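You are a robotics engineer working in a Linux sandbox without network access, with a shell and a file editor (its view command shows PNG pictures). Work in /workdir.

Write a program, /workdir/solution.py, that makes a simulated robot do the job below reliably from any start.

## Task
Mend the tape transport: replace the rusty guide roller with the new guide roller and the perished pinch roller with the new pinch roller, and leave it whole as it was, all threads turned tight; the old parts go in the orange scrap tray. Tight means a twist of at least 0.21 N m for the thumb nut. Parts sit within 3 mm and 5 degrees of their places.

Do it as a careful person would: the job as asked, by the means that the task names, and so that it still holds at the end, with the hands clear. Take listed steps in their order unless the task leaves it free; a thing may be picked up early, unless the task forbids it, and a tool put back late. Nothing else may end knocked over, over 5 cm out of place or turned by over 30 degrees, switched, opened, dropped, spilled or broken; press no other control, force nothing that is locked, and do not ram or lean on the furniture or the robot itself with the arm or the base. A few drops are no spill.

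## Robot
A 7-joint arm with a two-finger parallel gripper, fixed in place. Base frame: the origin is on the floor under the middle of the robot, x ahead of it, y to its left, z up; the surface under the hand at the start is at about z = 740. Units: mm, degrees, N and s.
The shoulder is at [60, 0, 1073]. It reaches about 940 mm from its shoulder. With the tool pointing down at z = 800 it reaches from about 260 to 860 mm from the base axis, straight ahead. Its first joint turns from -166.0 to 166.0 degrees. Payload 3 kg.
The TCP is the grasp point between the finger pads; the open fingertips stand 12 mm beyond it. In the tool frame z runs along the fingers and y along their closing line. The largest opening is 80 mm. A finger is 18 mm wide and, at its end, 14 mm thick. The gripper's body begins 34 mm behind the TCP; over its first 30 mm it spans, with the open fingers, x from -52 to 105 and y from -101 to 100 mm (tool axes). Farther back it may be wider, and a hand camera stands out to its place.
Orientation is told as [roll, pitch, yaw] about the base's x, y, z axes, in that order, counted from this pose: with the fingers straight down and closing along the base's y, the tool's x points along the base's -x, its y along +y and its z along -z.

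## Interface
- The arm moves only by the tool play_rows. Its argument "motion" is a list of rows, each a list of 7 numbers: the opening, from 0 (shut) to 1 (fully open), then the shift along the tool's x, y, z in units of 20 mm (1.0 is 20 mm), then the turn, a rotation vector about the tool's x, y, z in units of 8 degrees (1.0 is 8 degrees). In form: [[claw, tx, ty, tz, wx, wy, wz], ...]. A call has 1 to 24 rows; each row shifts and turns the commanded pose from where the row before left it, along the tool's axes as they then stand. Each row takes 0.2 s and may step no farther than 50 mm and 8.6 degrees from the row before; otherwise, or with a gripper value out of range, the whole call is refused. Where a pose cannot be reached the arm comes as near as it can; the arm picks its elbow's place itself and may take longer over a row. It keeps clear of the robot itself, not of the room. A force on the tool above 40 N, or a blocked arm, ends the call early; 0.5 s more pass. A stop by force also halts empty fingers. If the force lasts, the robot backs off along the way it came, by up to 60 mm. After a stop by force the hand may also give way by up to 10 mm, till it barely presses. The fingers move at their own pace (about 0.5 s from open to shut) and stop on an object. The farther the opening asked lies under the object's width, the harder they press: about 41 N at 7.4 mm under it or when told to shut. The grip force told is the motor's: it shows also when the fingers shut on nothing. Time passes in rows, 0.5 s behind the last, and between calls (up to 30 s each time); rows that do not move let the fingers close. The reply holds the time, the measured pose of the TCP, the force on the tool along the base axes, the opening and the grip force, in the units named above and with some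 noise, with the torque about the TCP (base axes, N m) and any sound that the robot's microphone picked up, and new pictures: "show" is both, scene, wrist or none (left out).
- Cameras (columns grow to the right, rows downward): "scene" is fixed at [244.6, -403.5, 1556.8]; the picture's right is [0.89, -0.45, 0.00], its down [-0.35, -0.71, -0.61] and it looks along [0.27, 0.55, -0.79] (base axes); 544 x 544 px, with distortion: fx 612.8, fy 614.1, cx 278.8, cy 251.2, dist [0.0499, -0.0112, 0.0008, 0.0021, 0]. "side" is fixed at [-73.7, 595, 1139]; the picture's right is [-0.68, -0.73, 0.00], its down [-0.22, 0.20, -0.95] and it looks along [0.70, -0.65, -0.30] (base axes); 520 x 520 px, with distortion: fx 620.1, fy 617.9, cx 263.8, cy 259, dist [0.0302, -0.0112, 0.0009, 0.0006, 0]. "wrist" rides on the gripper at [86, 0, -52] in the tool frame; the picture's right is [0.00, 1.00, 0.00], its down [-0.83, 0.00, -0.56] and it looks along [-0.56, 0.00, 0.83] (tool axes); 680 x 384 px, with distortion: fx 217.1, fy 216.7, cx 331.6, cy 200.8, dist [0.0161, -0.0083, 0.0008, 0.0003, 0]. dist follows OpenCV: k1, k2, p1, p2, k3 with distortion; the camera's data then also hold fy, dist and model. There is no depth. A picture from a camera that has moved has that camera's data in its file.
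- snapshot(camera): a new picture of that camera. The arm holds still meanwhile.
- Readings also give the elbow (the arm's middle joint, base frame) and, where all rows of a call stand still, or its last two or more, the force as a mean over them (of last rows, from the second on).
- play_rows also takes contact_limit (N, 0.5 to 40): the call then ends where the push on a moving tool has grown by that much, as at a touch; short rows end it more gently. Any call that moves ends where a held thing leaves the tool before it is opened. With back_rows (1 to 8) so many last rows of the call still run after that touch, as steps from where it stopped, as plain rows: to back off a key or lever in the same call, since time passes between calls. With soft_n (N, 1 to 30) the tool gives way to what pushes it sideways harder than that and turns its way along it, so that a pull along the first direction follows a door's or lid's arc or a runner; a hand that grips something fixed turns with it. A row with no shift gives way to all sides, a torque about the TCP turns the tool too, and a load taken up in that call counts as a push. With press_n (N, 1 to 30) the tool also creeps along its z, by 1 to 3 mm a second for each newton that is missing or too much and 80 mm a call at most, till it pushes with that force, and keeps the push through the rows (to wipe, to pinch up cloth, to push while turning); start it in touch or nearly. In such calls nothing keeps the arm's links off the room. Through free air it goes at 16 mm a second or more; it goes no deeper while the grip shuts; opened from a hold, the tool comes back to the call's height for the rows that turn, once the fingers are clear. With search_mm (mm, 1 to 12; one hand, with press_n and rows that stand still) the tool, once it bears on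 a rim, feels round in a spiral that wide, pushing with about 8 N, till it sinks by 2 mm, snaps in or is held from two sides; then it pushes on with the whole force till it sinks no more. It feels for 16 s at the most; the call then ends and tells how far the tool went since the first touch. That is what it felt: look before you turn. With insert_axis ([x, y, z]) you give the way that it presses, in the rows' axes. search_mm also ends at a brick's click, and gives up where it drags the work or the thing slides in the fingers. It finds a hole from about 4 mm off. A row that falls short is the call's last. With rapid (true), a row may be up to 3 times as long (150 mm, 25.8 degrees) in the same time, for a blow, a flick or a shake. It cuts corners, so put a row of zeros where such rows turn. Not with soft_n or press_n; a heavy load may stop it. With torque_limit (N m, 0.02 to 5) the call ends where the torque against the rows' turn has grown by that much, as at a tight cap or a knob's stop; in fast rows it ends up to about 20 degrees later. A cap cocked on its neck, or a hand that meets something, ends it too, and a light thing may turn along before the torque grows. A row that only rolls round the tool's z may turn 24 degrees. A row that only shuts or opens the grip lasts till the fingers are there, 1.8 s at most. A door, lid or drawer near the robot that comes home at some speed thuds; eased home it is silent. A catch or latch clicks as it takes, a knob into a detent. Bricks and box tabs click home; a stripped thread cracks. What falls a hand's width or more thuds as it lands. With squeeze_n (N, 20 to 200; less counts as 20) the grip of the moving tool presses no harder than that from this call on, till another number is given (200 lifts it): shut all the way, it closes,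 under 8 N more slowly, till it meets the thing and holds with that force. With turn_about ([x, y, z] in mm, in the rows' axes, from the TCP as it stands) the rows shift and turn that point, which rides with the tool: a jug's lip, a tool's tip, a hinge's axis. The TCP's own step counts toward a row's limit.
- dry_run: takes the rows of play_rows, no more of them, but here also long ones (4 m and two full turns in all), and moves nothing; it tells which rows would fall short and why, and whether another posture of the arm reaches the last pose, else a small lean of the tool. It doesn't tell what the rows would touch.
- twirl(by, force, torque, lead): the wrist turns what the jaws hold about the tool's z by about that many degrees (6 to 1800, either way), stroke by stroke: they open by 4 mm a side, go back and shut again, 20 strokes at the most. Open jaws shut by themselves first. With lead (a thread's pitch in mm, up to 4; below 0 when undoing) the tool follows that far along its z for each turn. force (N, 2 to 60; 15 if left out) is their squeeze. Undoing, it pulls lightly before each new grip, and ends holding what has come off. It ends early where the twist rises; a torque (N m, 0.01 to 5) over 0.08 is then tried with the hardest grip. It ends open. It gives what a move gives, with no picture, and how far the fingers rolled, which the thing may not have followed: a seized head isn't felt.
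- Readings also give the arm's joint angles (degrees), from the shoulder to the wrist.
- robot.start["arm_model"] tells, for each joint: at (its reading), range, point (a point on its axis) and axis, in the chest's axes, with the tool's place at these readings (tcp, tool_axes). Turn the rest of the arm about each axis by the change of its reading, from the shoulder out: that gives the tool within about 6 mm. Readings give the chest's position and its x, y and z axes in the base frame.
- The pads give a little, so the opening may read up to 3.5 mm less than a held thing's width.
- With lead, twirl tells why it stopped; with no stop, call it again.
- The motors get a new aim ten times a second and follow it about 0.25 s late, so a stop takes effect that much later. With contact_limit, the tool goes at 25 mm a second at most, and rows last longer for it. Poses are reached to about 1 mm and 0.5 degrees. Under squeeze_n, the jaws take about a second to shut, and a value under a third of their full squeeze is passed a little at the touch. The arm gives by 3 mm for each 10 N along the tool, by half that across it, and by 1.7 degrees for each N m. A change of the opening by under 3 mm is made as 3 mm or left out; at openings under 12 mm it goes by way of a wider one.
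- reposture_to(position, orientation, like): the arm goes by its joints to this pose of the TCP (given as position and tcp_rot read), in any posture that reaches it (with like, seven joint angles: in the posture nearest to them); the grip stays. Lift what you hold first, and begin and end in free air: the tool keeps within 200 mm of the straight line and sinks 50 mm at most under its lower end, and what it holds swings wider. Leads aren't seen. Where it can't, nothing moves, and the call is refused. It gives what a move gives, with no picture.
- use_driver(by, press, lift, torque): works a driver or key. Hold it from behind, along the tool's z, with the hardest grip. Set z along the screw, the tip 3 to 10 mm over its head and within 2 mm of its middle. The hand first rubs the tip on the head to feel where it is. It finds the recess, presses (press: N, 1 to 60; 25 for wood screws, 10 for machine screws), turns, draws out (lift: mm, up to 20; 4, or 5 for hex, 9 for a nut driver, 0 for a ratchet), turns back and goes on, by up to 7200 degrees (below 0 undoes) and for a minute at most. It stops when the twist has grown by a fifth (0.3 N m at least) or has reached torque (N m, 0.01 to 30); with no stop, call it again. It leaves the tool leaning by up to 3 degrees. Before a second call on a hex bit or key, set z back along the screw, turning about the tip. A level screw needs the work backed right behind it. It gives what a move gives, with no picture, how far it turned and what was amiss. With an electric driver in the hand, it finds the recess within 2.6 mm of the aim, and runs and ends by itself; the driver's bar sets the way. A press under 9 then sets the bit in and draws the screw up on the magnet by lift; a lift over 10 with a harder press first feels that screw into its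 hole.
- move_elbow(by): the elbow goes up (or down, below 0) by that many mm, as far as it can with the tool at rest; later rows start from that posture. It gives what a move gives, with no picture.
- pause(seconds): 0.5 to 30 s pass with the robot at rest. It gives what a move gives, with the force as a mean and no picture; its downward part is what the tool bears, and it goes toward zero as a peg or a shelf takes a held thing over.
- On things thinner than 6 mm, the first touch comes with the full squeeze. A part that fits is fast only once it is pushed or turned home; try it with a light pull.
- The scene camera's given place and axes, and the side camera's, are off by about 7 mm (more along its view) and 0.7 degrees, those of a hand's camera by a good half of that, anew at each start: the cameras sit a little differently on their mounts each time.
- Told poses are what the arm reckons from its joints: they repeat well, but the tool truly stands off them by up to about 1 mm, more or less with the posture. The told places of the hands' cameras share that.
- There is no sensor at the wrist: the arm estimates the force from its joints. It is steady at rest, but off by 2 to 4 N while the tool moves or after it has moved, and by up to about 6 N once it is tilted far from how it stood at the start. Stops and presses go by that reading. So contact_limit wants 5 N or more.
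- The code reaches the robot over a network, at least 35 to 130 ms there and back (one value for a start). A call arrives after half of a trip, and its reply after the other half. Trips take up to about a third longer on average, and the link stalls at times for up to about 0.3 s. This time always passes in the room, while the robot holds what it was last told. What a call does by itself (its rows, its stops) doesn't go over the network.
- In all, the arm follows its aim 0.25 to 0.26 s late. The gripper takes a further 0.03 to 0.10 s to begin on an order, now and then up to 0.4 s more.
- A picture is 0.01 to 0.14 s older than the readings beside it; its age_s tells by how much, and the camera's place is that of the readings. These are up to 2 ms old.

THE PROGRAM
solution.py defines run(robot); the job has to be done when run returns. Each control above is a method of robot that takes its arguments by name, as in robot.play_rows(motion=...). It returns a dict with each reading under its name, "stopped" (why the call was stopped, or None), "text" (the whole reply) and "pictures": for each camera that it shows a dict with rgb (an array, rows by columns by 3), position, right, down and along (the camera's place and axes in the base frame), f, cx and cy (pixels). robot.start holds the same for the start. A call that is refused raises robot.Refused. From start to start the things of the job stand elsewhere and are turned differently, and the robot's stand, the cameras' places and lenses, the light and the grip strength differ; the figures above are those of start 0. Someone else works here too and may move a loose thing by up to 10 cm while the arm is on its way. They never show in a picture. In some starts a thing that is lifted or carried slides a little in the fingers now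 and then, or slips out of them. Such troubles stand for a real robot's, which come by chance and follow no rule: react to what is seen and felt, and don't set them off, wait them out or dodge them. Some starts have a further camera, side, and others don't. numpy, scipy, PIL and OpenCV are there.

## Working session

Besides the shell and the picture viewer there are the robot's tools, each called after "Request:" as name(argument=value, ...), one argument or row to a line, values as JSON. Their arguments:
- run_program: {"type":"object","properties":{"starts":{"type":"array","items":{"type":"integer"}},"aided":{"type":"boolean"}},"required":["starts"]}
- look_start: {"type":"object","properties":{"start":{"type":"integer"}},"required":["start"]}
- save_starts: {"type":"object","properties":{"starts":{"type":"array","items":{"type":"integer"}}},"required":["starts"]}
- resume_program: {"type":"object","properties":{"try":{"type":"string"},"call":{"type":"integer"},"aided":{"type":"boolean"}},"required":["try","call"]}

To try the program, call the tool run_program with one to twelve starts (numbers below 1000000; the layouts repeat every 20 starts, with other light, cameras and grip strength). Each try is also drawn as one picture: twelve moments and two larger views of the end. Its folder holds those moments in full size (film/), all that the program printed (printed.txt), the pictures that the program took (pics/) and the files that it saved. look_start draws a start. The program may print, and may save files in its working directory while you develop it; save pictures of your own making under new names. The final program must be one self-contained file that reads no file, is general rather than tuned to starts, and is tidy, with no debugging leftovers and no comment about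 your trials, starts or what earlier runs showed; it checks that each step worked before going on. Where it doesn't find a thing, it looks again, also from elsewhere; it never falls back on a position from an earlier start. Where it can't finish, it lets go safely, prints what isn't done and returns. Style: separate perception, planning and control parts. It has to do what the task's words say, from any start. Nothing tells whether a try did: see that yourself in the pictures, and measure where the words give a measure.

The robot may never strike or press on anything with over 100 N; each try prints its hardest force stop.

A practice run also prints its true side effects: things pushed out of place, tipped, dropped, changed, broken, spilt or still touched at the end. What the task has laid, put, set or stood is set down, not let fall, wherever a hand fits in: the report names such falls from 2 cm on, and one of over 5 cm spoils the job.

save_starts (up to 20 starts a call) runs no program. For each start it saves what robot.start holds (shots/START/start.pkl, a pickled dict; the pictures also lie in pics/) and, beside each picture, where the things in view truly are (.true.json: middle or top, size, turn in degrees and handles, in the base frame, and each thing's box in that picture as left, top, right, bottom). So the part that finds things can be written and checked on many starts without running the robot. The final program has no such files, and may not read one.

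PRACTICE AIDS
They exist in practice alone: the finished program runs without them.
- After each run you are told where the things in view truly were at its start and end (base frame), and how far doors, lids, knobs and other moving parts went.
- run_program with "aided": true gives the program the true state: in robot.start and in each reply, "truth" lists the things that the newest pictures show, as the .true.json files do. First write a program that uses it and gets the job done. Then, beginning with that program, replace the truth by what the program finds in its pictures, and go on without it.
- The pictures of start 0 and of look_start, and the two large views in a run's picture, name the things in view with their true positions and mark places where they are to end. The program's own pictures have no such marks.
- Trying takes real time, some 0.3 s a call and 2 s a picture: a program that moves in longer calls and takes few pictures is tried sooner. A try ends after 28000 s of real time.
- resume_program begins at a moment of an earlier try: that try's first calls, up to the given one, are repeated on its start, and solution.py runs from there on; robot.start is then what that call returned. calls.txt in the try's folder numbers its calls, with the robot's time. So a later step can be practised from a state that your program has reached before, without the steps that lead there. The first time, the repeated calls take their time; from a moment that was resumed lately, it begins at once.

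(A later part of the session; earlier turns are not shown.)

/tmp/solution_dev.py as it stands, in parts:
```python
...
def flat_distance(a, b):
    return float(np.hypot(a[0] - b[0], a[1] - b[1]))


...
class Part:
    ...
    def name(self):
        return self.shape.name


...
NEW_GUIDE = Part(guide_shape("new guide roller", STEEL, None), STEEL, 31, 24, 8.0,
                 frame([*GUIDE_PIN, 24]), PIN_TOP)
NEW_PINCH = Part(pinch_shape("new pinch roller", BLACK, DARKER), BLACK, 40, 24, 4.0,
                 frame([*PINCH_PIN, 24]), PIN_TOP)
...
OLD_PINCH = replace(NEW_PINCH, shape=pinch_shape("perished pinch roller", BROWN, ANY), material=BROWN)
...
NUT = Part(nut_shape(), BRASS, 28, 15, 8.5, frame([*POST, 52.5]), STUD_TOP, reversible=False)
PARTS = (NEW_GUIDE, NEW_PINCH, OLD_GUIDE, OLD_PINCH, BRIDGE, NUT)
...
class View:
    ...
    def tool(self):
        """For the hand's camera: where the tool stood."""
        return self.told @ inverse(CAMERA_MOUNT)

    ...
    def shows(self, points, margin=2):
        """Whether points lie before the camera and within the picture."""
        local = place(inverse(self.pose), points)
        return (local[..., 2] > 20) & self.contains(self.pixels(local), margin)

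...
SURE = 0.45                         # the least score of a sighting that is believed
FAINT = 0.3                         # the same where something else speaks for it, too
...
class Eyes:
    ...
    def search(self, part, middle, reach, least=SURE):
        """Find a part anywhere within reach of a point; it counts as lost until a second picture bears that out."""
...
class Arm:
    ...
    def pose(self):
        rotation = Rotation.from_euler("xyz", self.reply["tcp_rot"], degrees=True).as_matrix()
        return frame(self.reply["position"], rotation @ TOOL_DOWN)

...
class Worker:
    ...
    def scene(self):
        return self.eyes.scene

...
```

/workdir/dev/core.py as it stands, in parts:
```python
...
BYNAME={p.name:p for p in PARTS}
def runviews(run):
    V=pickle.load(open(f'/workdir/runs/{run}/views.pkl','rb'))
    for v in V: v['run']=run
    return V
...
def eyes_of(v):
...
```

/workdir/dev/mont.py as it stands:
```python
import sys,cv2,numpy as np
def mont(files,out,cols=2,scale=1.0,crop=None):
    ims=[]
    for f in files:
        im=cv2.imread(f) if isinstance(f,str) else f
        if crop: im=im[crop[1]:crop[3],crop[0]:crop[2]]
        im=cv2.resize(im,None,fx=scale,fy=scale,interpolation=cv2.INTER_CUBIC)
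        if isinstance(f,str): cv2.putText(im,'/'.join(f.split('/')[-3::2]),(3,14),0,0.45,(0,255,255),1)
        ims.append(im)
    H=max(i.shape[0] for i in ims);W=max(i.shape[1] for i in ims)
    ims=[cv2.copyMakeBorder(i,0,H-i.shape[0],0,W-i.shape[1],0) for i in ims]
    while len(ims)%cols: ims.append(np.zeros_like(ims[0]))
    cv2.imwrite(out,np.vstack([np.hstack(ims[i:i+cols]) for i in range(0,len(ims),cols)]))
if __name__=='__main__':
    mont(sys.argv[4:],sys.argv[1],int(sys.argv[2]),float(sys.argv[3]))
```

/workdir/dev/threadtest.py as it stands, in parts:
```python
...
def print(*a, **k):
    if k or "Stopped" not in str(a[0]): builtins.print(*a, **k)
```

```bash
cd /workdir && cat src/80_job.py
```

```text
class Worker:
    """The skills that the job is made of: looking, taking, setting down and fitting."""
    HOVER = 60.0

    def __init__(self, robot):
        self.arm = Arm(robot)
        self.eyes = Eyes(robot, self.arm)
        self.table = None

    @property
    def scene(self):
        return self.eyes.scene

    # Moving

    def loads(self):
        arm = self.arm
        return [(hand_shape(round(arm.opening)), np.eye(4))] + ([(arm.part.shape, arm.held)] if arm.part else [])

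    def travel(self, goal):
        route = plan_route(self.arm.aim, goal, self.loads(), Obstacles(self.scene))
        self.arm.pass_through(route, 25.0 if self.arm.part else 40.0)
        self.arm.settle(goal)

    def clear_above(self, tool, least):
        """The pose above a tool pose, by at least some height, that can be travelled to."""
        return raised(tool, Obstacles(self.scene).lowest_clear(tool, self.loads(), tool[2, 3] + least) - tool[2, 3])

    def lower_to(self, goal, short, beyond=0.0):
        """Feel down to a pose; the tool may stop short of it, or go beyond it, by the given amounts."""
        above = self.clear_above(goal, 10.0)
        self.travel(above)
        self.arm.feel(goal[2, 3] - above[2, 3] - beyond)
        if self.arm.pose[2, 3] > goal[2, 3] + short:
            self.scene.blocked.append(goal)
            raise Mishap("something is in the way")

    def withdraw(self):
        """Feel straight up until the hand and its load are clear."""
        height = self.clear_above(self.arm.aim, 0.0)[2, 3] - self.arm.aim[2, 3]
        return height < 1 or self.arm.feel(height, step=5.0)

    def look_from(self, tool):
        self.travel(self.clear_above(tool, 0.0))
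        self.eyes.look()

    # Looking

    def survey(self, plate):
        """Look at the transport from all round, which also tells how the hand's camera sits."""
        self.eyes.scene = Scene(plate)
        self.arm.open(FULL_OPENING)
        self.look_from(viewpoint(plate[:3, 3], 200, 0))
        sighting = find_assembly(self.eyes.view, TABLE)
        if sighting is None or sighting.score < FAINT:
            return False
        self.eyes.scene = Scene(level(sighting.pose))
        views = [self.eyes.view]
        for yaw in (-70, 10, 90, 165):
            self.look_from(viewpoint(place(self.scene.plate, [0, -27, 0]), 104, yaw))
            views.append(self.eyes.view)
        for view in views:
            view.in_front = [(finger_shape(self.arm.opening), view.tool, 5.0)]
        correction, sighting = calibrate(views, self.scene.plate, self.arm.opening)
        if sighting.score < SURE:
            return False
        self.eyes.scene, self.eyes.correction = Scene(sighting.pose), correction
        return True

    def find_transport(self):
        """Find the transport in the first pictures, or else in new ones from other places."""
        robot = self.arm.robot
        views = [View(picture) for picture in robot.start["pictures"].values()]
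        for lookout in sweep_poses(self.arm.aim):
            best = clearest(find_assembly(view, TABLE) for view in views)
            if best and best.score >= FAINT and self.survey(level(best.pose)):
                return
            risen = raised(self.arm.aim, lookout[2, 3] - self.arm.aim[2, 3])
            self.arm.pass_through(sweep(risen, lookout, 40.0), 40.0)
            views = [self.eyes.take(camera) for camera in robot.start["pictures"]]
        raise Stuck("the tape transport wasn't found")

    def take_stock(self):
        """Map the bare table, and find the tray, the board and the new rollers."""
        self.look_from(viewpoint(place(self.scene.plate, [0, -90, 0]), 180, 130))
        self.table = BareTable(self.scene.plate, self.eyes.view)
        self.table.add(self.eyes.view)
        self.look_from(viewpoint(self.scene.plate[:3, 3], 200, 0))
        self.table.add(self.eyes.view)
        if not self.eyes.check_support(TRAY):
            self.look_for_support(TRAY)
        if not self.eyes.check_support(BOARD):
            self.look_for_support(BOARD)
        board = self.scene.poses[BOARD][:3, 3]
        self.look_from(viewpoint(board, 150, 0))
        self.eyes.check_support(BOARD)
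        self.table.add(self.eyes.view)
        for part in (NEW_PINCH, NEW_GUIDE):
            self.scene.lost[part] = board
            self.eyes.search(part, board, 150)

    def look_for_support(self, shape):
        for _, tool in search_poses(self.scene.poses.get(shape, self.scene.plate)[:3, 3], self.scene):
            self.look_from(raised(tool, 40))
            if self.eyes.check_support(shape):
                return
        raise Stuck(f"the {shape.name} wasn't found")

    def look_for(self, part):
        """Search for a part from several places, and make sure of it from close by."""
        if part.shape in self.scene.poses and self.inspect(part):
            return
        for middle, tool in search_poses(self.scene.lost[part], self.scene):
            self.look_from(tool)
            self.eyes.check_around(middle, part)
            if self.eyes.search(part, middle, 160, FAINT) and self.inspect(part):
                return
        raise Stuck(f"the {part.name} wasn't found")

    def check_around(self, point, part, needed):
        if needed in self.eyes.check_around(point, part):
            self.look_for_support(needed)
            raise Mishap(f"the {needed.name} had to be looked for")

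    def recheck(self, part):
        """Bring a part and what is round it up to date with the newest picture."""
        self.check_around(self.scene.poses[part.shape][:3, 3], part, PLATE if self.scene.is_on_pin(part) else None)
        if not self.eyes.check_part(part):
            return False
        self.scene.lost.pop(part, None)
        return True

    def inspect(self, part):
        """Look at a part from close by, from a second side if need be; return whether it is there."""
        self.arm.open(FULL_OPENING)
        for yaw in looking_yaws(self.arm.aim):
            self.look_from(viewpoint(self.scene.poses[part.shape][:3, 3], self.HOVER + 5, yaw))
            if self.recheck(part):
                return True
        self.scene.lose(part)
        return False

    # Taking

    def aim_at(self, part):
        """Hover over a part until a picture bears out the plan for taking it; return that plan."""
        self.arm.open(FULL_OPENING)
        before = None
        for _ in range(5):
            grasp, opening = plan_grasp(part, self.scene, self.arm.aim, self.arm.reaches)
            if grasp is None:
                self.inspect(part)
                raise Mishap(f"the hand doesn't fit round the {part.name}")
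            if before is not None and flat_distance(grasp[:3, 3], before[:3, 3]) < 10:
                return grasp, opening
            self.look_from(raised(grasp, self.HOVER))
            if not (self.recheck(part) or self.inspect(part)):
                raise Mishap(f"the {part.name} isn't where it was")
            before = self.arm.aim
        raise Mishap(f"the {part.name} isn't seen in the same place twice")

    def grip(self, part):
        self.arm.shut()
        if not 5 < self.arm.opening < part.width + 2:
            raise Mishap(f"the fingers missed the {part.name}")
        self.arm.hold(part, squared(part, inverse(self.arm.pose) @ self.scene.poses.pop(part.shape)))

    def release(self):
        part = self.arm.part
        self.scene.move(part.shape, upright(part, self.arm.pose @ self.arm.held))
        self.arm.open(opening_for(part))

    def pick_up(self, part):
        grasp, opening = self.aim_at(part)
        self.arm.open(opening)
        self.lower_to(grasp, short=2.5)
        if part is NUT and self.scene.is_on_pin(NUT):
            self.unscrew()
        else:
            self.grip(part)
        bottom = self.arm.aim[2, 3]
        if not self.withdraw():
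            self.arm.feel(bottom - self.arm.aim[2, 3])
            self.release()
            raise Mishap(f"the {part.name} didn't come free")
        self.eyes.look()
        self.eyes.check_held()

    # Setting down

    def set_down(self, part, plan, support=None):
        """Stand the held part where a plan says, having looked at the place."""
        before = None
        for _ in range(4):
            tool = plan()
            if tool is None:
                raise Mishap(f"there is no room for the {part.name}")
            if before is not None and flat_distance(tool[:3, 3], before[:3, 3]) < 20:
                break
            self.look_from(raised(tool, 35))
            self.eyes.check_held()
            self.check_around((tool @ self.arm.held)[:3, 3], part, support)
            before = tool
        self.lower_to(tool, short=6.0, beyond=1.5)
        self.release()
        self.withdraw()

    def set_aside(self, part):
        arm = self.arm
        self.set_down(part, lambda: plan_setting_aside(part, arm.held, self.scene, self.table, arm.aim, arm.reaches))

    def scrap(self, part):
        arm = self.arm
        self.set_down(part, lambda: plan_scrapping(part, arm.held, self.scene, arm.aim, arm.reaches), TRAY)

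    # Fitting

    def line_up(self, part, height):
        """Bring the held part to a height over its seat, as the pictures show both."""
        arm = self.arm
        for _ in range(4):
            self.eyes.look()
            if not (self.eyes.check_held() and self.eyes.check_support(PLATE)):
                raise Mishap(f"the {part.name} and its pin weren't seen together")
            goal = raised(seating_pose(part, arm.held, self.scene, yaw_of(arm.aim)), height)
            error = difference(self.eyes.view.tool, goal)
            if np.linalg.norm(error[:2]) < 0.7 and abs(error[2]) < 3 and np.linalg.norm(error[3:]) < 0.7:
                return
            if np.linalg.norm(error[:2]) > 6:
                self.travel(goal)
            else:
                arm.home_in(goal, self.eyes.view.tool)

    def rise_over_seat(self, part):
        return (self.arm.pose @ self.arm.held)[2, 3] - self.scene.seat(part)[2, 3]

    def fit(self, part):
        """Slide the held part down its pin; screw it down if it is the nut."""
        arm = self.arm
        if skew_of(part, arm.held) > MOST_SKEW:
            return self.set_aside(part)
        yaws = [bearing(self.scene.plate[:3, 3]) + STROKE_START + STROKE] if part is NUT else range(0, 360, 10)
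        tool = plan_seating(part, arm.held, self.scene, arm.aim, arm.reaches, yaws)
        if tool is None:
            return self.set_aside(part)
        clearance = part.pin_top - part.seat[2, 3] + part.height / 2 + 6
        self.travel(self.clear_above(tool, clearance))
        self.line_up(part, clearance)
        if not self.slide_on(part):
            self.scene.blocked.append(tool)
            raise Mishap(f"the {part.name} didn't slide down its pin")
        if part is NUT:
            self.screw_down()
        else:
            self.release()
        self.withdraw()

    def slide_on(self, part):
        """Lower the lined-up part over its pin; return whether it went as far as it can."""
        rest, play, beyond = (NUT_RISE, 1.5, 6.0) if part is NUT else (0.0, 2.5, 1.5)
        self.arm.feel(rest - beyond - self.rise_over_seat(part), step=3.0)
        if self.rise_over_seat(part) > rest + 0.6 * play:
            self.arm.feel_round()
        return self.rise_over_seat(part) <= rest + play

    # The thumb nut

    def surround_nut(self, yaw, rise):
        """Turn the open hand round the nut to a yaw, counted from its bearing, ready to grip it.

        The nut's rise over its seat follows from the turns better than from the hand's readings.
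        """
        nut = raised(self.scene.poses[NUT.shape], np.clip(rise, 0, NUT_RISE) - self.scene.off_seat(NUT)[1])
        self.scene.move(NUT.shape, nut)
        angle = bearing(nut[:3, 3]) + yaw - wound_yaw(self.arm.aim)
        if abs(angle) > 3 and not self.arm.roll(angle, 0.0, torque_limit=0.45):
            raise Mishap("the hand was stopped while turning round the nut")
        self.arm.settle(tool_pose(nut[:3, 3] + NUT.grip_height * UP, yaw_of(self.arm.aim)))

    def unscrew(self):
        """Undo the nut stroke by stroke; end holding it."""
        self.scene.tightened = False
        start = np.clip(self.scene.off_seat(NUT)[1] - 1.0, 0, NUT_RISE)
        for rise in np.arange(start, NUT_RISE + 1.2, STROKE_LEAD):
            if self.arm.part:
                self.release()
            self.surround_nut(STROKE_START, rise)
            self.grip(NUT)
            if not self.arm.roll(STROKE, STROKE_LEAD):
                self.release()
                raise Mishap("the nut didn't turn")

    def screw_down(self):
        """Run the held nut down its thread until it bears, then tighten it."""
        rise = NUT_RISE
        while not self.scene.tightened:
            if rise < -4:
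                raise Mishap("the nut doesn't draw tight")
            if not self.arm.part:
                self.surround_nut(STROKE_START + STROKE, rise)
                self.grip(NUT)
            start = wound_yaw(self.arm.aim)
            free = self.arm.roll(-STROKE, -STROKE_LEAD, torque_limit=1.6 * TIGHT)
            self.release()
            rise -= PITCH * max(start - wound_yaw(self.arm.aim), 90) / 360
            if rise < (-1.0 if free else 2.0):
                self.scene.tightened = self.tighten(rise)

    def tighten(self, rise):
        """Turn the nut on in small steps; return whether the twist rose well beyond tight.

        The torque reading has an offset, so the same steps are first made with open fingers.
        """
        self.surround_nut(STROKE_START + 0.8 * STROKE, rise)
        offset = np.mean([self.arm.twist_on() for _ in range(5)])
        self.grip(NUT)
        twists, tight = [], False
        while len(twists) < (12 if tight else 20):
            twists.append(self.arm.twist_on() - offset)
            tight = any(np.mean(pair) > 1.35 * TIGHT for pair in zip(twists, twists[1:-2]))
        self.release()
        return tight

    # Whole steps

    def recover(self, mishap):
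        """Get the hand clear after a mishap, and forget the place of a part that was dropped."""
        arm = self.arm
        if isinstance(mishap, Dropped):
            self.scene.lost[arm.part] = (arm.pose @ arm.held)[:3, 3]
            arm.open(opening_for(arm.part))
        elif arm.part is None and arm.opening < 25:
            arm.open(25.0)
        self.withdraw()

    def carry_out(self, step):
        """Deliver a step's part, as often as it takes, until a picture shows that it has arrived."""
        part, mishap = step.part, None
        self.scene.blocked.clear()
        for _ in range(ATTEMPTS):
            try:
                if mishap:
                    self.recover(mishap)
                mishap = None
                if self.arm.part is None:
                    if part in self.scene.lost:
                        self.look_for(part)
                    if step.arrived(self.scene, part):
                        if self.inspect(part) and step.arrived(self.scene, part):
                            return
                        continue
                    self.pick_up(part)
                step.deliver(self, part)
            except Mishap as error:
                print(f"Trying again: {error}.")
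                mishap = error
        raise Stuck(f"the {part.name} couldn't be brought to its place")

    def stand_clear(self):
        """Put down whatever is still held, and lift the open hand clear of everything."""
        arm = self.arm
        with suppress(Stuck, Mishap, arm.robot.Refused):
            if arm.part:
                self.withdraw()
                self.set_aside(arm.part)
        with suppress(Mishap, arm.robot.Refused):
            if arm.part:
                arm.feel(-120.0)
        with suppress(arm.robot.Refused):
            arm.open(max(arm.opening, opening_for(arm.part) if arm.part else 0))
            arm.feel(max(TABLE + 220 - arm.aim[2, 3], 10.0), step=5.0)


Step = namedtuple("Step", "words part deliver arrived")
STEPS = (
    Step("take off the thumb nut", NUT, Worker.set_aside, Scene.is_set_aside),
    Step("take off the bridge", BRIDGE, Worker.set_aside, Scene.is_set_aside),
    Step("scrap the rusty guide roller", OLD_GUIDE, Worker.scrap, Scene.leaves_room),
    Step("fit the new guide roller", NEW_GUIDE, Worker.fit, Scene.is_seated),
    Step("scrap the perished pinch roller", OLD_PINCH, Worker.scrap, Scene.is_scrapped),
    Step("fit the new pinch roller", NEW_PINCH, Worker.fit, Scene.is_seated),
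    Step("put the bridge back", BRIDGE, Worker.fit, Scene.is_seated),
    Step("screw the thumb nut tight", NUT, Worker.fit, Scene.is_tight),
    Step("make sure that the rusty guide roller is in the tray", OLD_GUIDE, Worker.scrap, Scene.is_scrapped),
    Step("make sure that the perished pinch roller is in the tray", OLD_PINCH, Worker.scrap, Scene.is_scrapped),
)


def run(robot):
    worker, waiting = Worker(robot), list(STEPS)
    try:
        worker.find_transport()
        worker.take_stock()
        while waiting:
            worker.carry_out(waiting[0])
            waiting.pop(0)
        print("The tape transport is mended.")
    except (Stuck, Mishap, robot.Refused) as error:
        print(f"Stopped: {error}. Not done: {'; '.join(step.words for step in waiting)}.")
    worker.stand_clear()
```

```bash
cd /workdir && ls dev && cat dev/build.sh dev/shim.py dev/drop.py dev/core.py dev/lying.py dev/summ.sh dev/lg.sh dev/sub.py
```

```text
build.sh
cal6.pkl
core.py
crop0.py
drop.py
e1.py
e2.py
e3.py
g1.py
g2.py
g3.py
g4.py
g5.py
geo0.py
lg.sh
lib.py
lying.py
mc_grasp.py
mont.py
mount.npy
offset.py
shim.py
sub.py
summ.sh
t1.py
t2.py
t3.py
t4.py
t5.py
t6.py
threadtest.py
tighttest.py
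twist.sh
#!/bin/bash
cd /workdir; cat src/*.py > solution.py
for f in "$@"; do cat dev/$f.py >> solution.py; done
python -m pyflakes solution.py 2>/dev/null | grep -v redefinition; python -m py_compile solution.py && wc -l solution.py


# ---------------- dev shim ----------------
import pickle as _pk, time as _time, traceback as _tb
_LOG = open("log.txt", "w"); _VIEWS = []; _STATE = {"truth": {}, "calls": 0, "t": 0.0}
_NAMES = {"new guide roller": "guide roller", "new pinch roller": "pinch roller", "plate": "tape transport plate", "scrap tray": "orange scrap tray"}
np.set_printoptions(precision=1, suppress=True, linewidth=220)
def _log(*a):
    print(f"[{_STATE['calls']:3d} {_STATE['t']:5.0f}s cpu{_time.process_time():4.0f}]", *a, file=_LOG, flush=True)
class _Spy:
    def __init__(self, robot):
        self._r, self.start, self.Refused = robot, robot.start, robot.Refused
    def __getattr__(self, name):
        def call(**kw):
            r = getattr(self._r, name)(**kw)
            _STATE["calls"] += 1; _STATE["t"] = r.get("time_s", _STATE["t"])
            if name == "snapshot":
                _STATE["truth"] = {t["name"]: t for t in r.get("truth", [])}
                _STATE["pic"] = r["pictures"][kw["camera"]]
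            elif name == "dry_run":
                _log("   dry", r["text"][:100].replace("\n", " "))
            else:
                extra = {k: v for k, v in r.items() if k not in ("time_s", "position", "tcp_rot", "ft_force", "torque", "grip_width", "grip_force", "stopped", "text", "pictures", "joint angles", "elbow", "chest position", "chest axes", "truth", "joints allow a turn about the tool's z of", "stops so far", "mean force") and not k.startswith("stopped in")}
                for _w in ("crack", "thud", "sound", "heard"):
                    if _w in r["text"]: _log("   SOUND", r["text"][max(0, r["text"].index(_w) - 30):][:90].replace("\n", " ")); break
                _log("   ", name[:4], len(kw.get("motion", [])), *[k[:4] for k in kw if k not in ("motion", "squeeze_n")], np.array(r["position"]), np.array(r["tcp_rot"]), "F", np.array(r["ft_force"]), "Tz", r["torque"][2], "w", r["grip_width"], "STOP " + r["stopped"][:70] if r["stopped"] else "", str(extra)[:200] if extra else "")
            return r
        return call
def _err(name, pose):
    t = _STATE["truth"].get(_NAMES.get(name, name))
    if not t: return ""
    d = pose[:3, 3] - np.array(t.get("centre", t.get("top")))
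    return f"err {d} true tilt {t.get('tilt')} yaw {t['yaw']}"
def _wrap(cls, name, before=None, after=None):
    f = getattr(cls, name)
    def g(self, *a, **k):
        if before: before(self, *a)
        r = f(self, *a, **k)
        if after: after(self, r, *a)
        return r
    setattr(cls, name, g)
def _nm(a): return [x.name if hasattr(x, "name") else x.words for x in a if hasattr(x, "name") or hasattr(x, "words")]
for _n in ("survey", "take_stock", "look_for_support", "look_for", "inspect", "aim_at", "pick_up", "set_down", "fit", "line_up", "unscrew", "screw_down", "tighten", "carry_out", "stand_clear"):
    _wrap(Worker, _n, before=lambda self, *a, _n=_n: _log("==", _n, *_nm(a)))
_wrap(Worker, "recover", before=lambda self, m: _log("== RECOVER", m))
_wrap(Eyes, "believe", after=lambda self, r, shape, s, least: _log("  see", shape.name, "-" if s is None else f"{s.score:.2f} {s.pose[:3,3]} tilt {tilt_of(s.pose):.0f} yaw {bearing(s.pose[:3,0]):.1f} {_err(shape.name, s.pose)}", "" if r else "REJECTED"))
def _looked(self, r):
    _VIEWS.append(dict(call=_STATE["calls"], png=cv2.imencode(".png", np.asarray(_STATE["pic"]["rgb"], np.uint8))[1], pic={k: v for k, v in _STATE["pic"].items() if k != "rgb"}, correction=self.correction, poses={s.name: p for s, p in self.scene.poses.items()}, part=self.arm.part and self.arm.part.name, held=self.arm.held, opening=self.arm.opening, truth=_STATE["truth"]))
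    _log("  look", len(_VIEWS) - 1)
_wrap(Eyes, "look", after=_looked)
_wrap(Worker, "rise_over_seat", after=lambda self, r, part: _log("  rise", part.name, round(r, 1)))
_wrap(Worker, "tighten", after=lambda self, r, rise: _log("  tightened", r, round(rise, 1)))
_find_held = find_held
def find_held(part, view, expected):
    s = _find_held(part, view, expected)
    _log("  held", part.name, f"{s.score:.2f}", s.pose[:3, 3], f"skew {skew_of(part, s.pose):.1f}", "moved", difference(s.pose, expected), _err(part.name, view.tool @ s.pose))
    return s
_calibrate = calibrate
def calibrate(*a):
    c, s = _calibrate(*a); _log("  cal", f"{s.score:.2f}", difference(c, np.eye(4)), s.pose[:3, 3], _err("plate", s.pose)); return c, s
_run = run
def run(robot):
    try: _run(_Spy(robot))
    except Exception: _log(_tb.format_exc()); print(_tb.format_exc()[-900:])
    finally:
        _pk.dump(_VIEWS, open("views.pkl", "wb")); print("calls", _STATE["calls"], "time", _STATE["t"], "cpu", round(_time.process_time()))

import random as _random
_D = {"rng": None, "plan": None}
def _slip(worker):
    arm = worker.arm
    _D["plan"] = None
    rows = lambda claw: arm.robot.play_rows(motion=[[claw, 0, 0, 0, 0, 0, 0]], squeeze_n=SQUEEZE)
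    rows(min(1, (arm.opening + 6) / 80)); arm.reply = rows(0.0)
    _log("== DROP", arm.part.name)
    raise Dropped(f"test drop of {arm.part.name}")
_carry_out, _withdraw, _travel = Worker.carry_out, Worker.withdraw, Worker.travel
def _co(self, step):
    if _D["rng"] is None: _D["rng"] = _random.Random(int(abs(self.scene.plate[:3, 3].sum()) * 1000))
    r = _D["rng"]
    _D["plan"] = r.choice(["lift", "lift", "early", "late", "late", None])
    return _carry_out(self, step)
def _wd(self):
    if self.arm.part and _D["plan"] == "lift":
        self.arm.feel(_D["rng"].uniform(18, 28), step=5.0); _slip(self)
    return _withdraw(self)
def _tr(self, goal):
    if self.arm.part and _D["plan"] in ("early", "late"):
        route = plan_route(self.arm.aim, goal, self.loads(), Obstacles(self.scene))
        share = _D["rng"].uniform(0.05, 0.45) if _D["plan"] == "early" else _D["rng"].uniform(0.55, 1.05)
        self.arm.pass_through(route[:max(1, int(share * len(route)))], 25.0); _slip(self)
    return _travel(self, goal)
Worker.carry_out, Worker.withdraw, Worker.travel = _co, _wd, _tr
import builtins
def print(*a, **k):
    if k: builtins.print(*a, **k)
    elif "test drop" not in str(a[0]): builtins.print(*[str(x)[:130] for x in a])
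import glob,os
_src=''.join(open(f).read() for f in sorted(glob.glob('/workdir/src/*.py')))
open('/tmp/solution_dev.py','w').write(_src)
exec(compile(_src,'/tmp/solution_dev.py','exec'))
import pickle,json,sys,time
sys.path.insert(0,'/workdir/dev')
from mont import mont
np.set_printoptions(precision=2,suppress=True,linewidth=200)
def overlay(view,items,scale=3,crop=None,pad=25,text=''):
    im=cv2.resize(np.clip(view.image,0,255).astype(np.uint8)[:,:,::-1],None,fx=scale,fy=scale,interpolation=cv2.INTER_CUBIC)
    allp=[]
    for shape,pose in items:
        e,at,n=view.visible_edges(shape,pose)
        allp.append(at)
        for p,c in zip(at,e.cue):
            cv2.circle(im,tuple(np.round(((p+.5)*scale-.5)*16).astype(int)),12,[(255,0,0),(255,255,0),(0,255,0),(255,0,255),(0,0,255)][c],-1,cv2.LINE_AA,4)
    if crop=='auto':
        a=np.concatenate(allp)
        if len(a)==0: return im[:50,:50]
        crop=(*np.maximum(a.min(0)-pad,0).astype(int),*(a.max(0)+pad).astype(int))
    if crop: im=im[int(crop[1]*scale):int(crop[3]*scale),int(crop[0]*scale):int(crop[2]*scale)].copy()
    if text: cv2.putText(im,text,(2,12),0,0.42,(0,255,255),1)
    return im
STARTS6=(0,1,2,3,4,5,7,9,10,12,16,18)
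def load6(s): return pickle.load(open(f'/workdir/runs/006_start{s}/log.pkl','rb'))
def truth_of(l): return {t['name']:t for t in l['truth']}
SHAPES={s.name:s for s in (PLATE,TRAY,BOARD,LEAFLET,*[p.shape for p in PARTS])}
BYNAME={p.name:p for p in PARTS}
def runviews(run):
    V=pickle.load(open(f'/workdir/runs/{run}/views.pkl','rb'))
    for v in V: v['run']=run
    return V
class FakeArm: pass
def eyes_of(v):
    if 'png' in v: rgb=cv2.imdecode(v['png'],1)
    else:
        f=[f for f in sorted(glob.glob(f"/workdir/runs/{v['run']}/pics/*_wrist.json")) if np.allclose(json.load(open(f))['position'],v['pic']['position'],atol=.06)][0]
        rgb=cv2.imread(f[:-4]+'png')[:,:,::-1].copy()
    pic=dict(v['pic'],rgb=rgb)
    a=FakeArm(); a.opening=v['opening']; a.part=BYNAME.get(v['part']); a.held=v['held']
    e=Eyes(None,a); e.correction=v['correction']; e.newest=View(pic,v['correction'])
    e.scene=Scene(v['poses']['plate']); e.scene.poses={SHAPES[n]:p for n,p in v['poses'].items()}
    return e
from core import *
import time
V = runviews('024_start118')
true = V[75]['poses']['perished pinch roller']
for k in (30,31,32,33,34,35,36,37,61,62,71,72):
    e = eyes_of(V[k]); e.scene.poses.pop(OLD_PINCH.shape, None); view = e.view
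    p = refine(OLD_PINCH.shape, true, view, (2,2,2,3,3,3))
    t0=time.time()
    s = find_part(OLD_PINCH, view, true[:3,3]+[20,10,0], 160, e.scene.floors(true[:3,3],160))
    print(k, f"true: edge {edge_support(view,OLD_PINCH.shape,p):.2f} col {colour_support(view,OLD_PINCH.shape,p):.2f} vis {visible_share(view,OLD_PINCH.shape,p):.2f} pl {is_plausible(OLD_PINCH.shape,p,view)} | found {s and round(s.score,2)} {s and np.round(s.pose[:3,3]-true[:3,3])} {time.time()-t0:.0f}s")
#!/bin/bash
# summ.sh RUNPREFIX : rejected sightings, low scores, rises, tighten results
for d in /workdir/runs/$1_start*; do f=$d/log.txt
echo "$(basename $d): cal $(grep -h ' cal ' $f | awk '{for(i=1;i<=NF;i++) if($i=="cal") printf "%s ", $(i+1)}') rej $(grep -c REJECTED $f) rise $(grep -h ' rise' $f | sed -E 's/.*rise//; s/[a-z ]//g' | uniq | tr '\n' ' ') tight $(grep -h tightened $f | sed -E 's/.*tightened//' | tr '\n' ',') $(grep -h SOUND $f | sed 's/.*SOUND//' | head -2)"
done
#!/bin/bash
# lg.sh run from to [grep -v pattern]
awk -v a=$2 -v b=$3 '{c=substr($0,2,3)+0; if(c>=a&&c<=b) print}' /workdir/runs/$1/log.txt | grep -v "${4:-  look}" | sed -E "s/^\[(...) *[0-9]*s cpu....\] */\1 /; s/\{'mean force[^}]*\}//; s/ +/ /g; s/\[ /[/g; s/ \]/]/g; s/true tilt/tt/" | cut -c1-210
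def sub(p,*pairs):
    p='/workdir/src/'+p; s=open(p).read()
    for a,b in pairs:
        assert s.count(a)==1,(p,a,s.count(a))
        s=s.replace(a,b)
    open(p,'w').write(s)
```

```bash
cd /workdir && grep -n "see\|RECOVER\|carry_out\|look_for\|aim_at" runs/024_start118/log.txt | grep -v "see plate\|see scrap\|see roller board" | sed -E 's/ +/ /g' | cut -c1-170 | sed -n 20,100p; cd dev; python lying.py
```

```text
214:[148 286s cpu 54] see new guide roller 0.49 [391.9 385.9 788. ] tilt 0 yaw -44.6 err [ 0.9 -0.1 2. ] true tilt 0 yaw 66.0 
215:[148 286s cpu 54] == carry_out scrap the perished pinch roller
217:[148 286s cpu 54] == aim_at perished pinch roller
221:[150 288s cpu 55] see perished pinch roller 0.64 [456.9 321. 787.2] tilt 0 yaw -44.6 err [-0.1 0. 1.2] true tilt 0 yaw -45.0 
231:[157 305s cpu 59] == RECOVER the perished pinch roller left the fingers
233:[158 306s cpu 59] == look_for perished pinch roller
239:[161 312s cpu 59] see rusty guide roller 0.58 [578.6 221. 756.8] tilt 0 yaw -44.9 err [0.6 0. 0.8] true tilt 0 yaw -45.0 
240:[161 312s cpu 62] see perished pinch roller 0.28 [533.5 279.8 757.9] tilt 89 yaw -134.7 err [-6.5 5.8 -2.1] true tilt 90 yaw -116.0 REJECTED
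245:[163 318s cpu 62] see rusty guide roller 0.73 [578.5 220.8 756.8] tilt 0 yaw -44.9 err [ 0.5 -0.2 0.8] true tilt 0 yaw -45.0 
246:[163 318s cpu 65] see perished pinch roller 0.36 [537.7 275.1 769.5] tilt 58 yaw -130.5 err [-2.3 1.1 9.5] true tilt 90 yaw -116.0 
253:[166 325s cpu 66] see rusty guide roller 0.61 [578.7 221.3 756.8] tilt 0 yaw -44.9 err [0.7 0.3 0.8] true tilt 0 yaw -45.0 
254:[166 325s cpu 66] see perished pinch roller 0.27 [537.7 274.4 771.2] tilt 50 yaw -126.2 err [-2.3 0.4 11.2] true tilt 90 yaw -116.0 REJECTED
259:[168 329s cpu 66] see rusty guide roller 0.57 [578.7 221.2 756.8] tilt 0 yaw -45.0 err [0.7 0.2 0.8] true tilt 0 yaw -45.0 
260:[168 329s cpu 67] see perished pinch roller 0.17 [535.6 271.4 767. ] tilt 48 yaw -124.0 err [-4.4 -2.6 7. ] true tilt 90 yaw -116.0 REJECTED
266:[171 336s cpu 67] see rusty guide roller 0.63 [578.4 220.7 756.8] tilt 0 yaw -45.0 err [ 0.4 -0.3 0.8] true tilt 0 yaw -45.0 
267:[171 336s cpu 70] see perished pinch roller 0.29 [551.8 281.1 789.5] tilt 74 yaw -135.2 err [11.8 7.1 29.5] true tilt 90 yaw -116.0 REJECTED
274:[175 349s cpu 70] see rusty guide roller 0.58 [578.2 220.8 756.8] tilt 0 yaw -44.8 err [ 0.2 -0.2 0.8] true tilt 0 yaw -45.0 
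275:[175 349s cpu 73] see perished pinch roller 0.27 [550. 271.9 768.1] tilt 58 yaw 86.7 err [10. -2.1 8.1] true tilt 90 yaw -116.0 REJECTED
279:[177 356s cpu 76] see perished pinch roller 0.26 [535.3 278.3 767.6] tilt 90 yaw 42.8 err [-4.7 4.3 7.6] true tilt 90 yaw -116.0 REJECTED
282:[179 363s cpu 79] see perished pinch roller 0.28 [526.2 273.9 766.3] tilt 78 yaw 43.3 err [-13.8 -0.1 6.3] true tilt 90 yaw -116.0 REJECTED
285:[181 370s cpu 79] see perished pinch roller - REJECTED
288:[183 373s cpu 81] see perished pinch roller 0.18 [599.5 150.7 762.3] tilt 47 yaw 132.9 err [ 59.5 -123.3 2.3] true tilt 90 yaw -116.0 REJECTED
293:[186 381s cpu 87] see perished pinch roller 0.13 [333.3 518.4 776.2] tilt 58 yaw 131.3 err [-206.7 244.4 16.2] true tilt 90 yaw -116.0 REJECTED
296:[188 390s cpu 87] see roller bridge 0.72 [282.8 362.6 742.4] tilt 14 yaw -30.2 err [ 0.8 1.6 -1.6] true tilt 0 yaw -30.0 
297:[188 390s cpu 91] see perished pinch roller 0.47 [250. 475.4 762.3] tilt 30 yaw -41.2 err [-290. 201.4 2.3] true tilt 90 yaw -116.0 
302:[190 397s cpu 91] see perished pinch roller 0.24 [251.1 480.4 759.7] tilt 37 yaw -40.1 err [-288.9 206.4 -0.3] true tilt 90 yaw -116.0 REJECTED
306:[192 401s cpu 92] see perished pinch roller 0.48 [251.1 479.6 760.1] tilt 31 yaw -40.1 err [-288.9 205.6 0.1] true tilt 90 yaw -116.0 
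308:[192 401s cpu 92] == aim_at perished pinch roller
314:[196 406s cpu 92] see perished pinch roller 0.17 [253.3 482. 761.8] tilt 0 yaw -39.4 err [-286.7 208. 1.8] true tilt 90 yaw -116.0 REJECTED
320:[199 410s cpu 93] see perished pinch roller 0.12 [253.1 480.8 758.9] tilt 21 yaw -36.3 err [-286.9 206.8 -1.1] true tilt 90 yaw -116.0 REJECTED
324:[201 414s cpu 93] see perished pinch roller 0.18 [254.6 476.4 759.8] tilt 8 yaw -39.6 err [-285.4 202.4 -0.2] true tilt 90 yaw -116.0 REJECTED
325:[201 414s cpu 93] == RECOVER the perished pinch roller isn't where it was
326:[201 414s cpu 93] == look_for perished pinch roller
330:[203 418s cpu 94] see new pinch roller 0.76 [251. 480. 758.2] tilt 30 yaw -35.8 err [ 0. 1. -0.8] true tilt 31 yaw -37.0 
331:[203 418s cpu 100] see perished pinch roller 0.27 [250.8 475.7 767.1] tilt 33 yaw -44.3 err [-289.2 201.7 7.1] true tilt 90 yaw -116.0 REJECTED
335:[205 428s cpu 100] see new pinch roller 0.80 [250.4 479.7 758. ] tilt 31 yaw -31.2 err [-0.6 0.7 -1. ] true tilt 31 yaw -37.0 
336:[205 428s cpu 103] see perished pinch roller 0.15 [299.3 475.5 782.5] tilt 76 yaw 47.9 err [-240.7 201.5 22.5] true tilt 90 yaw -116.0 REJECTED
340:[207 435s cpu 104] see new pinch roller 0.81 [250.9 478.5 757.8] tilt 31 yaw -31.3 err [-0.1 -0.5 -1.2] true tilt 31 yaw -37.0 
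341:[207 435s cpu 109] see perished pinch roller 0.17 [321.2 526.4 784.4] tilt 58 yaw 42.7 err [-218.8 252.4 24.4] true tilt 90 yaw -116.0 REJECTED
346:[210 450s cpu 109] see new pinch roller 0.85 [250.8 479. 758. ] tilt 31 yaw -35.5 err [-0.2 0. -1. ] true tilt 31 yaw -37.0 
347:[210 450s cpu 116] see perished pinch roller 0.26 [213.9 535.9 775. ] tilt 89 yaw -42.4 err [-326.1 261.9 15. ] true tilt 90 yaw -116.0 REJECTED
351:[213 462s cpu 117] see roller bridge 0.76 [282.9 362.7 742.7] tilt 25 yaw -29.7 err [ 0.9 1.7 -1.3] true tilt 0 yaw -30.0 
352:[213 462s cpu 119] see perished pinch roller 0.45 [249.9 475.4 762.7] tilt 31 yaw -49.9 err [-290.1 201.4 2.7] true tilt 90 yaw -116.0 
357:[215 468s cpu 120] see perished pinch roller 0.19 [249.9 479.7 759.3] tilt 26 yaw -50.6 err [-290.1 205.7 -0.7] true tilt 90 yaw -116.0 REJECTED
361:[217 471s cpu 120] see perished pinch roller 0.29 [252.2 479.5 760.3] tilt 29 yaw -51.6 err [-287.8 205.5 0.3] true tilt 90 yaw -116.0 REJECTED
364:[219 476s cpu 124] see perished pinch roller 0.32 [235.3 521.4 769.8] tilt 53 yaw 135.8 err [-304.7 247.4 9.8] true tilt 90 yaw -116.0 
369:[221 482s cpu 124] see new pinch roller 0.84 [251.2 479.6 759.6] tilt 31 yaw -39.8 err [0.2 0.6 0.6] true tilt 31 yaw -37.0 
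370:[221 482s cpu 124] see perished pinch roller 0.20 [231.5 513.6 771.5] tilt 57 yaw 136.9 err [-308.5 239.6 11.5] true tilt 90 yaw -116.0 REJECTED
374:[223 486s cpu 125] see new pinch roller 0.78 [250.7 479.9 759.4] tilt 31 yaw -44.1 err [-0.3 0.9 0.4] true tilt 31 yaw -37.0 
375:[223 486s cpu 125] see perished pinch roller 0.07 [229. 511.7 766.9] tilt 70 yaw 139.8 err [-311. 237.7 6.9] true tilt 90 yaw -116.0 REJECTED
379:[225 492s cpu 127] see perished pinch roller 0.10 [458.6 321.7 789.2] tilt 0 yaw -44.4 err [-81.4 47.7 29.2] true tilt 90 yaw -116.0 REJECTED
384:[228 498s cpu 130] see perished pinch roller 0.33 [236.4 816.4 767. ] tilt 43 yaw 130.3 err [-303.6 542.4 7. ] true tilt 90 yaw -116.0 
388:[230 504s cpu 131] see perished pinch roller 0.03 [241.8 822.7 769.5] tilt 46 yaw 128.6 err [-298.2 548.7 9.5] true tilt 90 yaw -116.0 REJECTED
391:[232 508s cpu 131] see perished pinch roller 0.07 [231. 806.8 760.8] tilt 52 yaw 131.9 err [-309. 532.8 0.8] true tilt 90 yaw -116.0 REJECTED
396:[236 517s cpu 134] see perished pinch roller 0.26 [533.4 279.7 759.4] tilt 79 yaw -136.6 err [-6.6 5.7 -0.6] true tilt 90 yaw -116.0 REJECTED
400:[238 523s cpu 137] see perished pinch roller 0.29 [536.4 279.3 765.4] tilt 90 yaw 42.9 err [-3.6 5.3 5.4] true tilt 90 yaw -116.0 REJECTED
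403:[240 531s cpu 139] see perished pinch roller 0.14 [600.6 151.7 760.8] tilt 59 yaw 136.2 err [ 60.6 -122.3 0.8] true tilt 90 yaw -116.0 REJECTED
407:[243 536s cpu 139] see perished pinch roller - REJECTED
413:[247 543s cpu 139] see roller bridge 0.74 [281.6 360.5 744.8] tilt 0 yaw -29.3 err [-0.4 -0.5 0.8] true tilt 0 yaw -30.0 
414:[247 543s cpu 142] see perished pinch roller 0.13 [300.7 466.1 770.7] tilt 58 yaw -134.1 err [-239.3 192.1 10.7] true tilt 90 yaw -116.0 REJECTED
418:[250 551s cpu 144] see perished pinch roller 0.32 [-27.3 547.8 759.5] tilt 48 yaw -43.2 err [-567.3 273.8 -0.5] true tilt 90 yaw -116.0 
422:[252 556s cpu 144] see perished pinch roller 0.10 [-38. 547.5 764.2] tilt 49 yaw -44.1 err [-578. 273.5 4.2] true tilt 90 yaw -116.0 REJECTED
425:[254 560s cpu 145] see perished pinch roller 0.07 [-25.7 552.1 766.4] tilt 48 yaw -42.8 err [-565.7 278.1 6.4] true tilt 90 yaw -116.0 REJECTED
430:[257 567s cpu 146] see perished pinch roller 0.18 [308. 481.5 781.8] tilt 46 yaw -46.2 err [-232. 207.5 21.8] true tilt 90 yaw -116.0 REJECTED
434:[259 573s cpu 151] see perished pinch roller 0.16 [240.4 559.6 773.6] tilt 45 yaw -40.6 err [-299.6 285.6 13.6] true tilt 90 yaw -116.0 REJECTED
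438:[262 584s cpu 154] see perished pinch roller 0.18 [535.9 254.1 786.3] tilt 66 yaw 131.3 err [ -4.1 -19.9 26.3] true tilt 90 yaw -116.0 REJECTED
443:[265 592s cpu 157] see perished pinch roller 0.44 [538. 275.3 762.8] tilt 80 yaw -118.9 err [-2. 1.3 2.8] true tilt 90 yaw -116.0 
449:[267 598s cpu 157] see rusty guide roller 0.69 [578.5 221.1 756.8] tilt 0 yaw -44.9 err [0.5 0.1 0.8] true tilt 0 yaw -45.0 
450:[267 598s cpu 157] see perished pinch roller 0.60 [539.7 274.8 761.3] tilt 90 yaw -115.5 err [-0.3 0.8 1.3] true tilt 90 yaw -116.0 
452:[267 598s cpu 157] == aim_at perished pinch roller
458:[269 602s cpu 160] see rusty guide roller 0.69 [578.5 221.1 756.8] tilt 0 yaw -45.0 err [0.5 0.1 0.8] true tilt 0 yaw -45.0 
459:[269 602s cpu 160] see perished pinch roller 0.58 [539.7 274.8 761.1] tilt 90 yaw -115.4 err [-0.3 0.8 1.1] true tilt 90 yaw -116.0 
460:[269 602s cpu 160] == RECOVER the hand doesn't fit round the perished pinch roller
462:[269 602s cpu 160] == aim_at perished pinch roller
468:[271 607s cpu 163] see rusty guide roller 0.69 [578.5 221.1 756.8] tilt 0 yaw -44.9 err [0.5 0.1 0.8] true tilt 0 yaw -45.0 
469:[271 607s cpu 163] see perished pinch roller 0.60 [539.7 274.8 761.2] tilt 90 yaw -115.4 err [-0.3 0.8 1.2] true tilt 90 yaw -116.0 
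470:[271 607s cpu 163] == RECOVER the hand doesn't fit round the perished pinch roller
472:[271 607s cpu 163] == aim_at perished pinch roller
478:[273 611s cpu 166] see rusty guide roller 0.69 [578.5 221.1 756.8] tilt 0 yaw -45.0 err [0.5 0.1 0.8] true tilt 0 yaw -45.0 
479:[273 611s cpu 166] see perished pinch roller 0.59 [539.7 274.8 761.1] tilt 90 yaw -115.4 err [-0.3 0.8 1.1] true tilt 90 yaw -116.0 
480:[273 611s cpu 166] == RECOVER the hand doesn't fit round the perished pinch roller
30 true: edge 0.47 col 1.00 vis 1.00 pl True | found 0.22 [ 4. -9.  6.] 3s
31 true: edge 0.57 col 0.86 vis 1.00 pl True | found 0.36 [-2.  1.  8.] 3s
32 true: edge 0.62 col 0.87 vis 1.00 pl True | found 0.27 [ 3. -3.  3.] 4s
33 true: edge 0.51 col 0.86 vis 1.00 pl True | found 0.32 [13. -4. -1.] 4s
34 true: edge 0.58 col 0.84 vis 1.00 pl True | found 0.29 [12.  6. 29.] 3s
35 true: edge 0.52 col 1.00 vis 0.97 pl True | found 0.26 [10. -3.  7.] 3s
36 true: edge 0.48 col 1.00 vis 1.00 pl True | found 0.26 [ 9. -7.  9.] 4s
37 true: edge 0.44 col 0.92 vis 1.00 pl True | found 0.26 [-27. -16.  22.] 3s
61 true: edge 0.39 col 0.70 vis 0.97 pl True | found 0.32 [ 7. -1. -2.] 3s
62 true: edge 0.49 col 1.00 vis 1.00 pl True | found 0.26 [-4.  4.  8.] 4s
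71 true: edge 0.56 col 1.00 vis 1.00 pl True | found 0.2 [-3. -4. 22.] 3s
72 true: edge 0.47 col 1.00 vis 1.00 pl True | found 0.45 [-2.  1.  1.] 2s
```

```bash
cd /workdir && ls runs | sed 's/_.*//' | uniq -c | tr '\n' ' '; du -sh runs; cat > /tmp/ls.py <<'E'
from core import *
N={"new guide roller": "guide roller", "new pinch roller": "pinch roller"}
for d in sorted(glob.glob('/workdir/runs/*/views.pkl')):
    run=d.split('/')[-2]
    try: V=runviews(run)
    except Exception as e: continue
    seen={}
    for k,v in enumerate(V):
        for p in PARTS:
            t=v['truth'].get(N.get(p.name,p.name))
            if t and v['part']!=p.name and t.get('tilt',0)>12 and not (p is NEW_PINCH and abs(t['tilt']-30)<4):
                seen.setdefault((p.name[:14],round(t['tilt']/5)*5,round(t['centre'][2])),[]).append(k)
    if seen: print(run,{k:len(v) for k,v in seen.items()})
E
cd dev; PYTHONPATH=. python /tmp/ls.py | cut -c1-260
```

```text
      1 002       1 003       1 004       1 005      12 006       1 007       1 008       1 009       1 010       1 011       4 012       1 013       1 014       1 015       1 016       2 017       4 018       2 019       8 020       4 021       3 022       1 023       8 024 1.6G	runsTraceback (most recent call last):
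  File "/tmp/ls.py", line 1, in <module>
    from core import *
  File "/workdir/dev/core.py", line 4, in <module>
    exec(compile(_src,'/tmp/solution_dev.py','exec'))
    ~~~~^^^^^^^^^^^^^^^^^^^^^^^^^^^^^^^^^^^^^^^^^^^^^
  File "/tmp/solution_dev.py", line 13, in <module>
    import cv2
ModuleNotFoundError: No module named 'cv2'
```

```bash
cd /workdir/dev; echo $PYTHONPATH; PYTHONPATH=.:$PYTHONPATH python /tmp/ls.py | cut -c1-260
```

```text
017_start0 {('thumb nut', 35, 772): 14}
018_start4 {('new guide roll', 25, 758): 22, ('new pinch roll', 20, 756): 32}
019_start4 {('new guide roll', 25, 758): 24, ('new pinch roll', 20, 756): 34}
020_start10 {('new pinch roll', 25, 757): 32}
020_start7 {('new guide roll', 30, 758): 23, ('new pinch roll', 25, 757): 33}
022_start12 {('roller bridge', 90, 749): 3}
022_start13 {('roller bridge', 90, 771): 11}
024_start117 {('new pinch roll', 90, 760): 3, ('new pinch roll', 180, 752): 6, ('new pinch roll', 180, 786): 13}
024_start118 {('perished pinch', 90, 760): 52}
024_start119 {('new pinch roll', 25, 757): 33}
```

```bash
cd /workdir/dev; cat > bench.py <<'E'
"""search benchmark: python bench.py [set]"""
from core import *
from multiprocessing import Pool
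cv2.setNumThreads(1)
N={"new guide roller": "guide roller", "new pinch roller": "pinch roller"}
def cases(run, part, test, every=1):
    V=runviews(run); out=[]
    for k,v in enumerate(V):
        t=v['truth'].get(N.get(part.name,part.name))
        if t and v['part']!=part.name and v['correction'] is not None and test(t):
            view=eyes_of(v).newest; c=np.array(t['centre'])
            if view.shows(c,25) and flat_distance(c,view.tool[:3,3])<150 and view.tool[2,3]-c[2]<200: out.append((run,k,part.name))
    return out[::every]
def one(case):
    run,k,name=case; part=BYNAME[name]; v=runviews(run)[k]
    t=v['truth'][N.get(name,name)]; c=np.array(t['centre'])
    e=eyes_of(v); e.scene.poses.pop(part.shape,None); e.scene.lost[part]=c
    got=[]
    e.believe=lambda shape,s,least: got.append(s)
    t0=time.time(); e.search(part,c+[20,10,0],160); s=got[-1]
    err=np.linalg.norm(s.pose[:3,3]-c) if s else 999
    return f"{run[2:].replace('_start','/')}:{k} {s.score if s else 0:.2f} {err:.0f}", err<4.5, (s.score if s else 0), time.time()-t0
SETS={
 'lie118': lambda: cases('024_start118',OLD_PINCH,lambda t:t['tilt']>80),
 'lie117': lambda: cases('024_start117',NEW_PINCH,lambda t:80<t['tilt']<100),
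 'nut': lambda: cases('017_start0',NUT,lambda t:t['tilt']>20,2),
 'boardg': lambda: sum((cases(r,NEW_GUIDE,lambda t:t['centre'][2]<775,2) for r in ('018_start4','020_start7','024_start5','024_start140','024_start153')),[]),
 'boardp': lambda: sum((cases(r,NEW_PINCH,lambda t:t['centre'][2]<775,3) for r in ('018_start4','020_start7','024_start5','024_start140','024_start119')),[]),
}
if __name__=='__main__':
    for name in sys.argv[1:] or SETS:
        with Pool(2) as p: R=p.map(one,SETS[name]())
        print(name,f"ok {sum(r[1] for r in R)}/{len(R)} sure {sum(r[1] and r[2]>=SURE for r in R)} falsefaint {sum(not r[1] and r[2]>=FAINT for r in R)} falsesure {sum(not r[1] and r[2]>=SURE for r in R)} t {np.mean([r[3] for r in R]):.1f}", '|', '; '.join(r[0] for r in R if not r[1] or r[2]<SURE))
E
OMP_NUM_THREADS=1 timeout 570 python bench.py
```

```text
lie118 ok 5/20 sure 5 falsefaint 5 falsesure 0 t 3.7 | 4/118:30 0.27 9; 4/118:31 0.39 8; 4/118:33 0.33 11; 4/118:34 0.43 11; 4/118:35 0.26 13; 4/118:36 0.26 11; 4/118:37 0.31 34; 4/118:61 0.32 8; 4/118:62 0.25 12; 4/118:71 0.27 21; 4/118:73 0.23 30; 4/118:75 0.29 28; 4/118:77 0.28 29; 4/118:78 0.29 28; 4/118:80 0.28 29
lie117 ok 3/3 sure 3 falsefaint 0 falsesure 0 t 10.4 | 
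nut ok 6/7 sure 6 falsefaint 0 falsesure 0 t 2.5 | 7/0:51 0.09 17
boardg ok 10/11 sure 10 falsefaint 1 falsesure 0 t 14.7 | 8/4:17 0.43 167
boardp ok 10/12 sure 10 falsefaint 1 falsesure 0 t 5.7 | 0/7:24 0.13 185; 4/5:22 0.33 106
```

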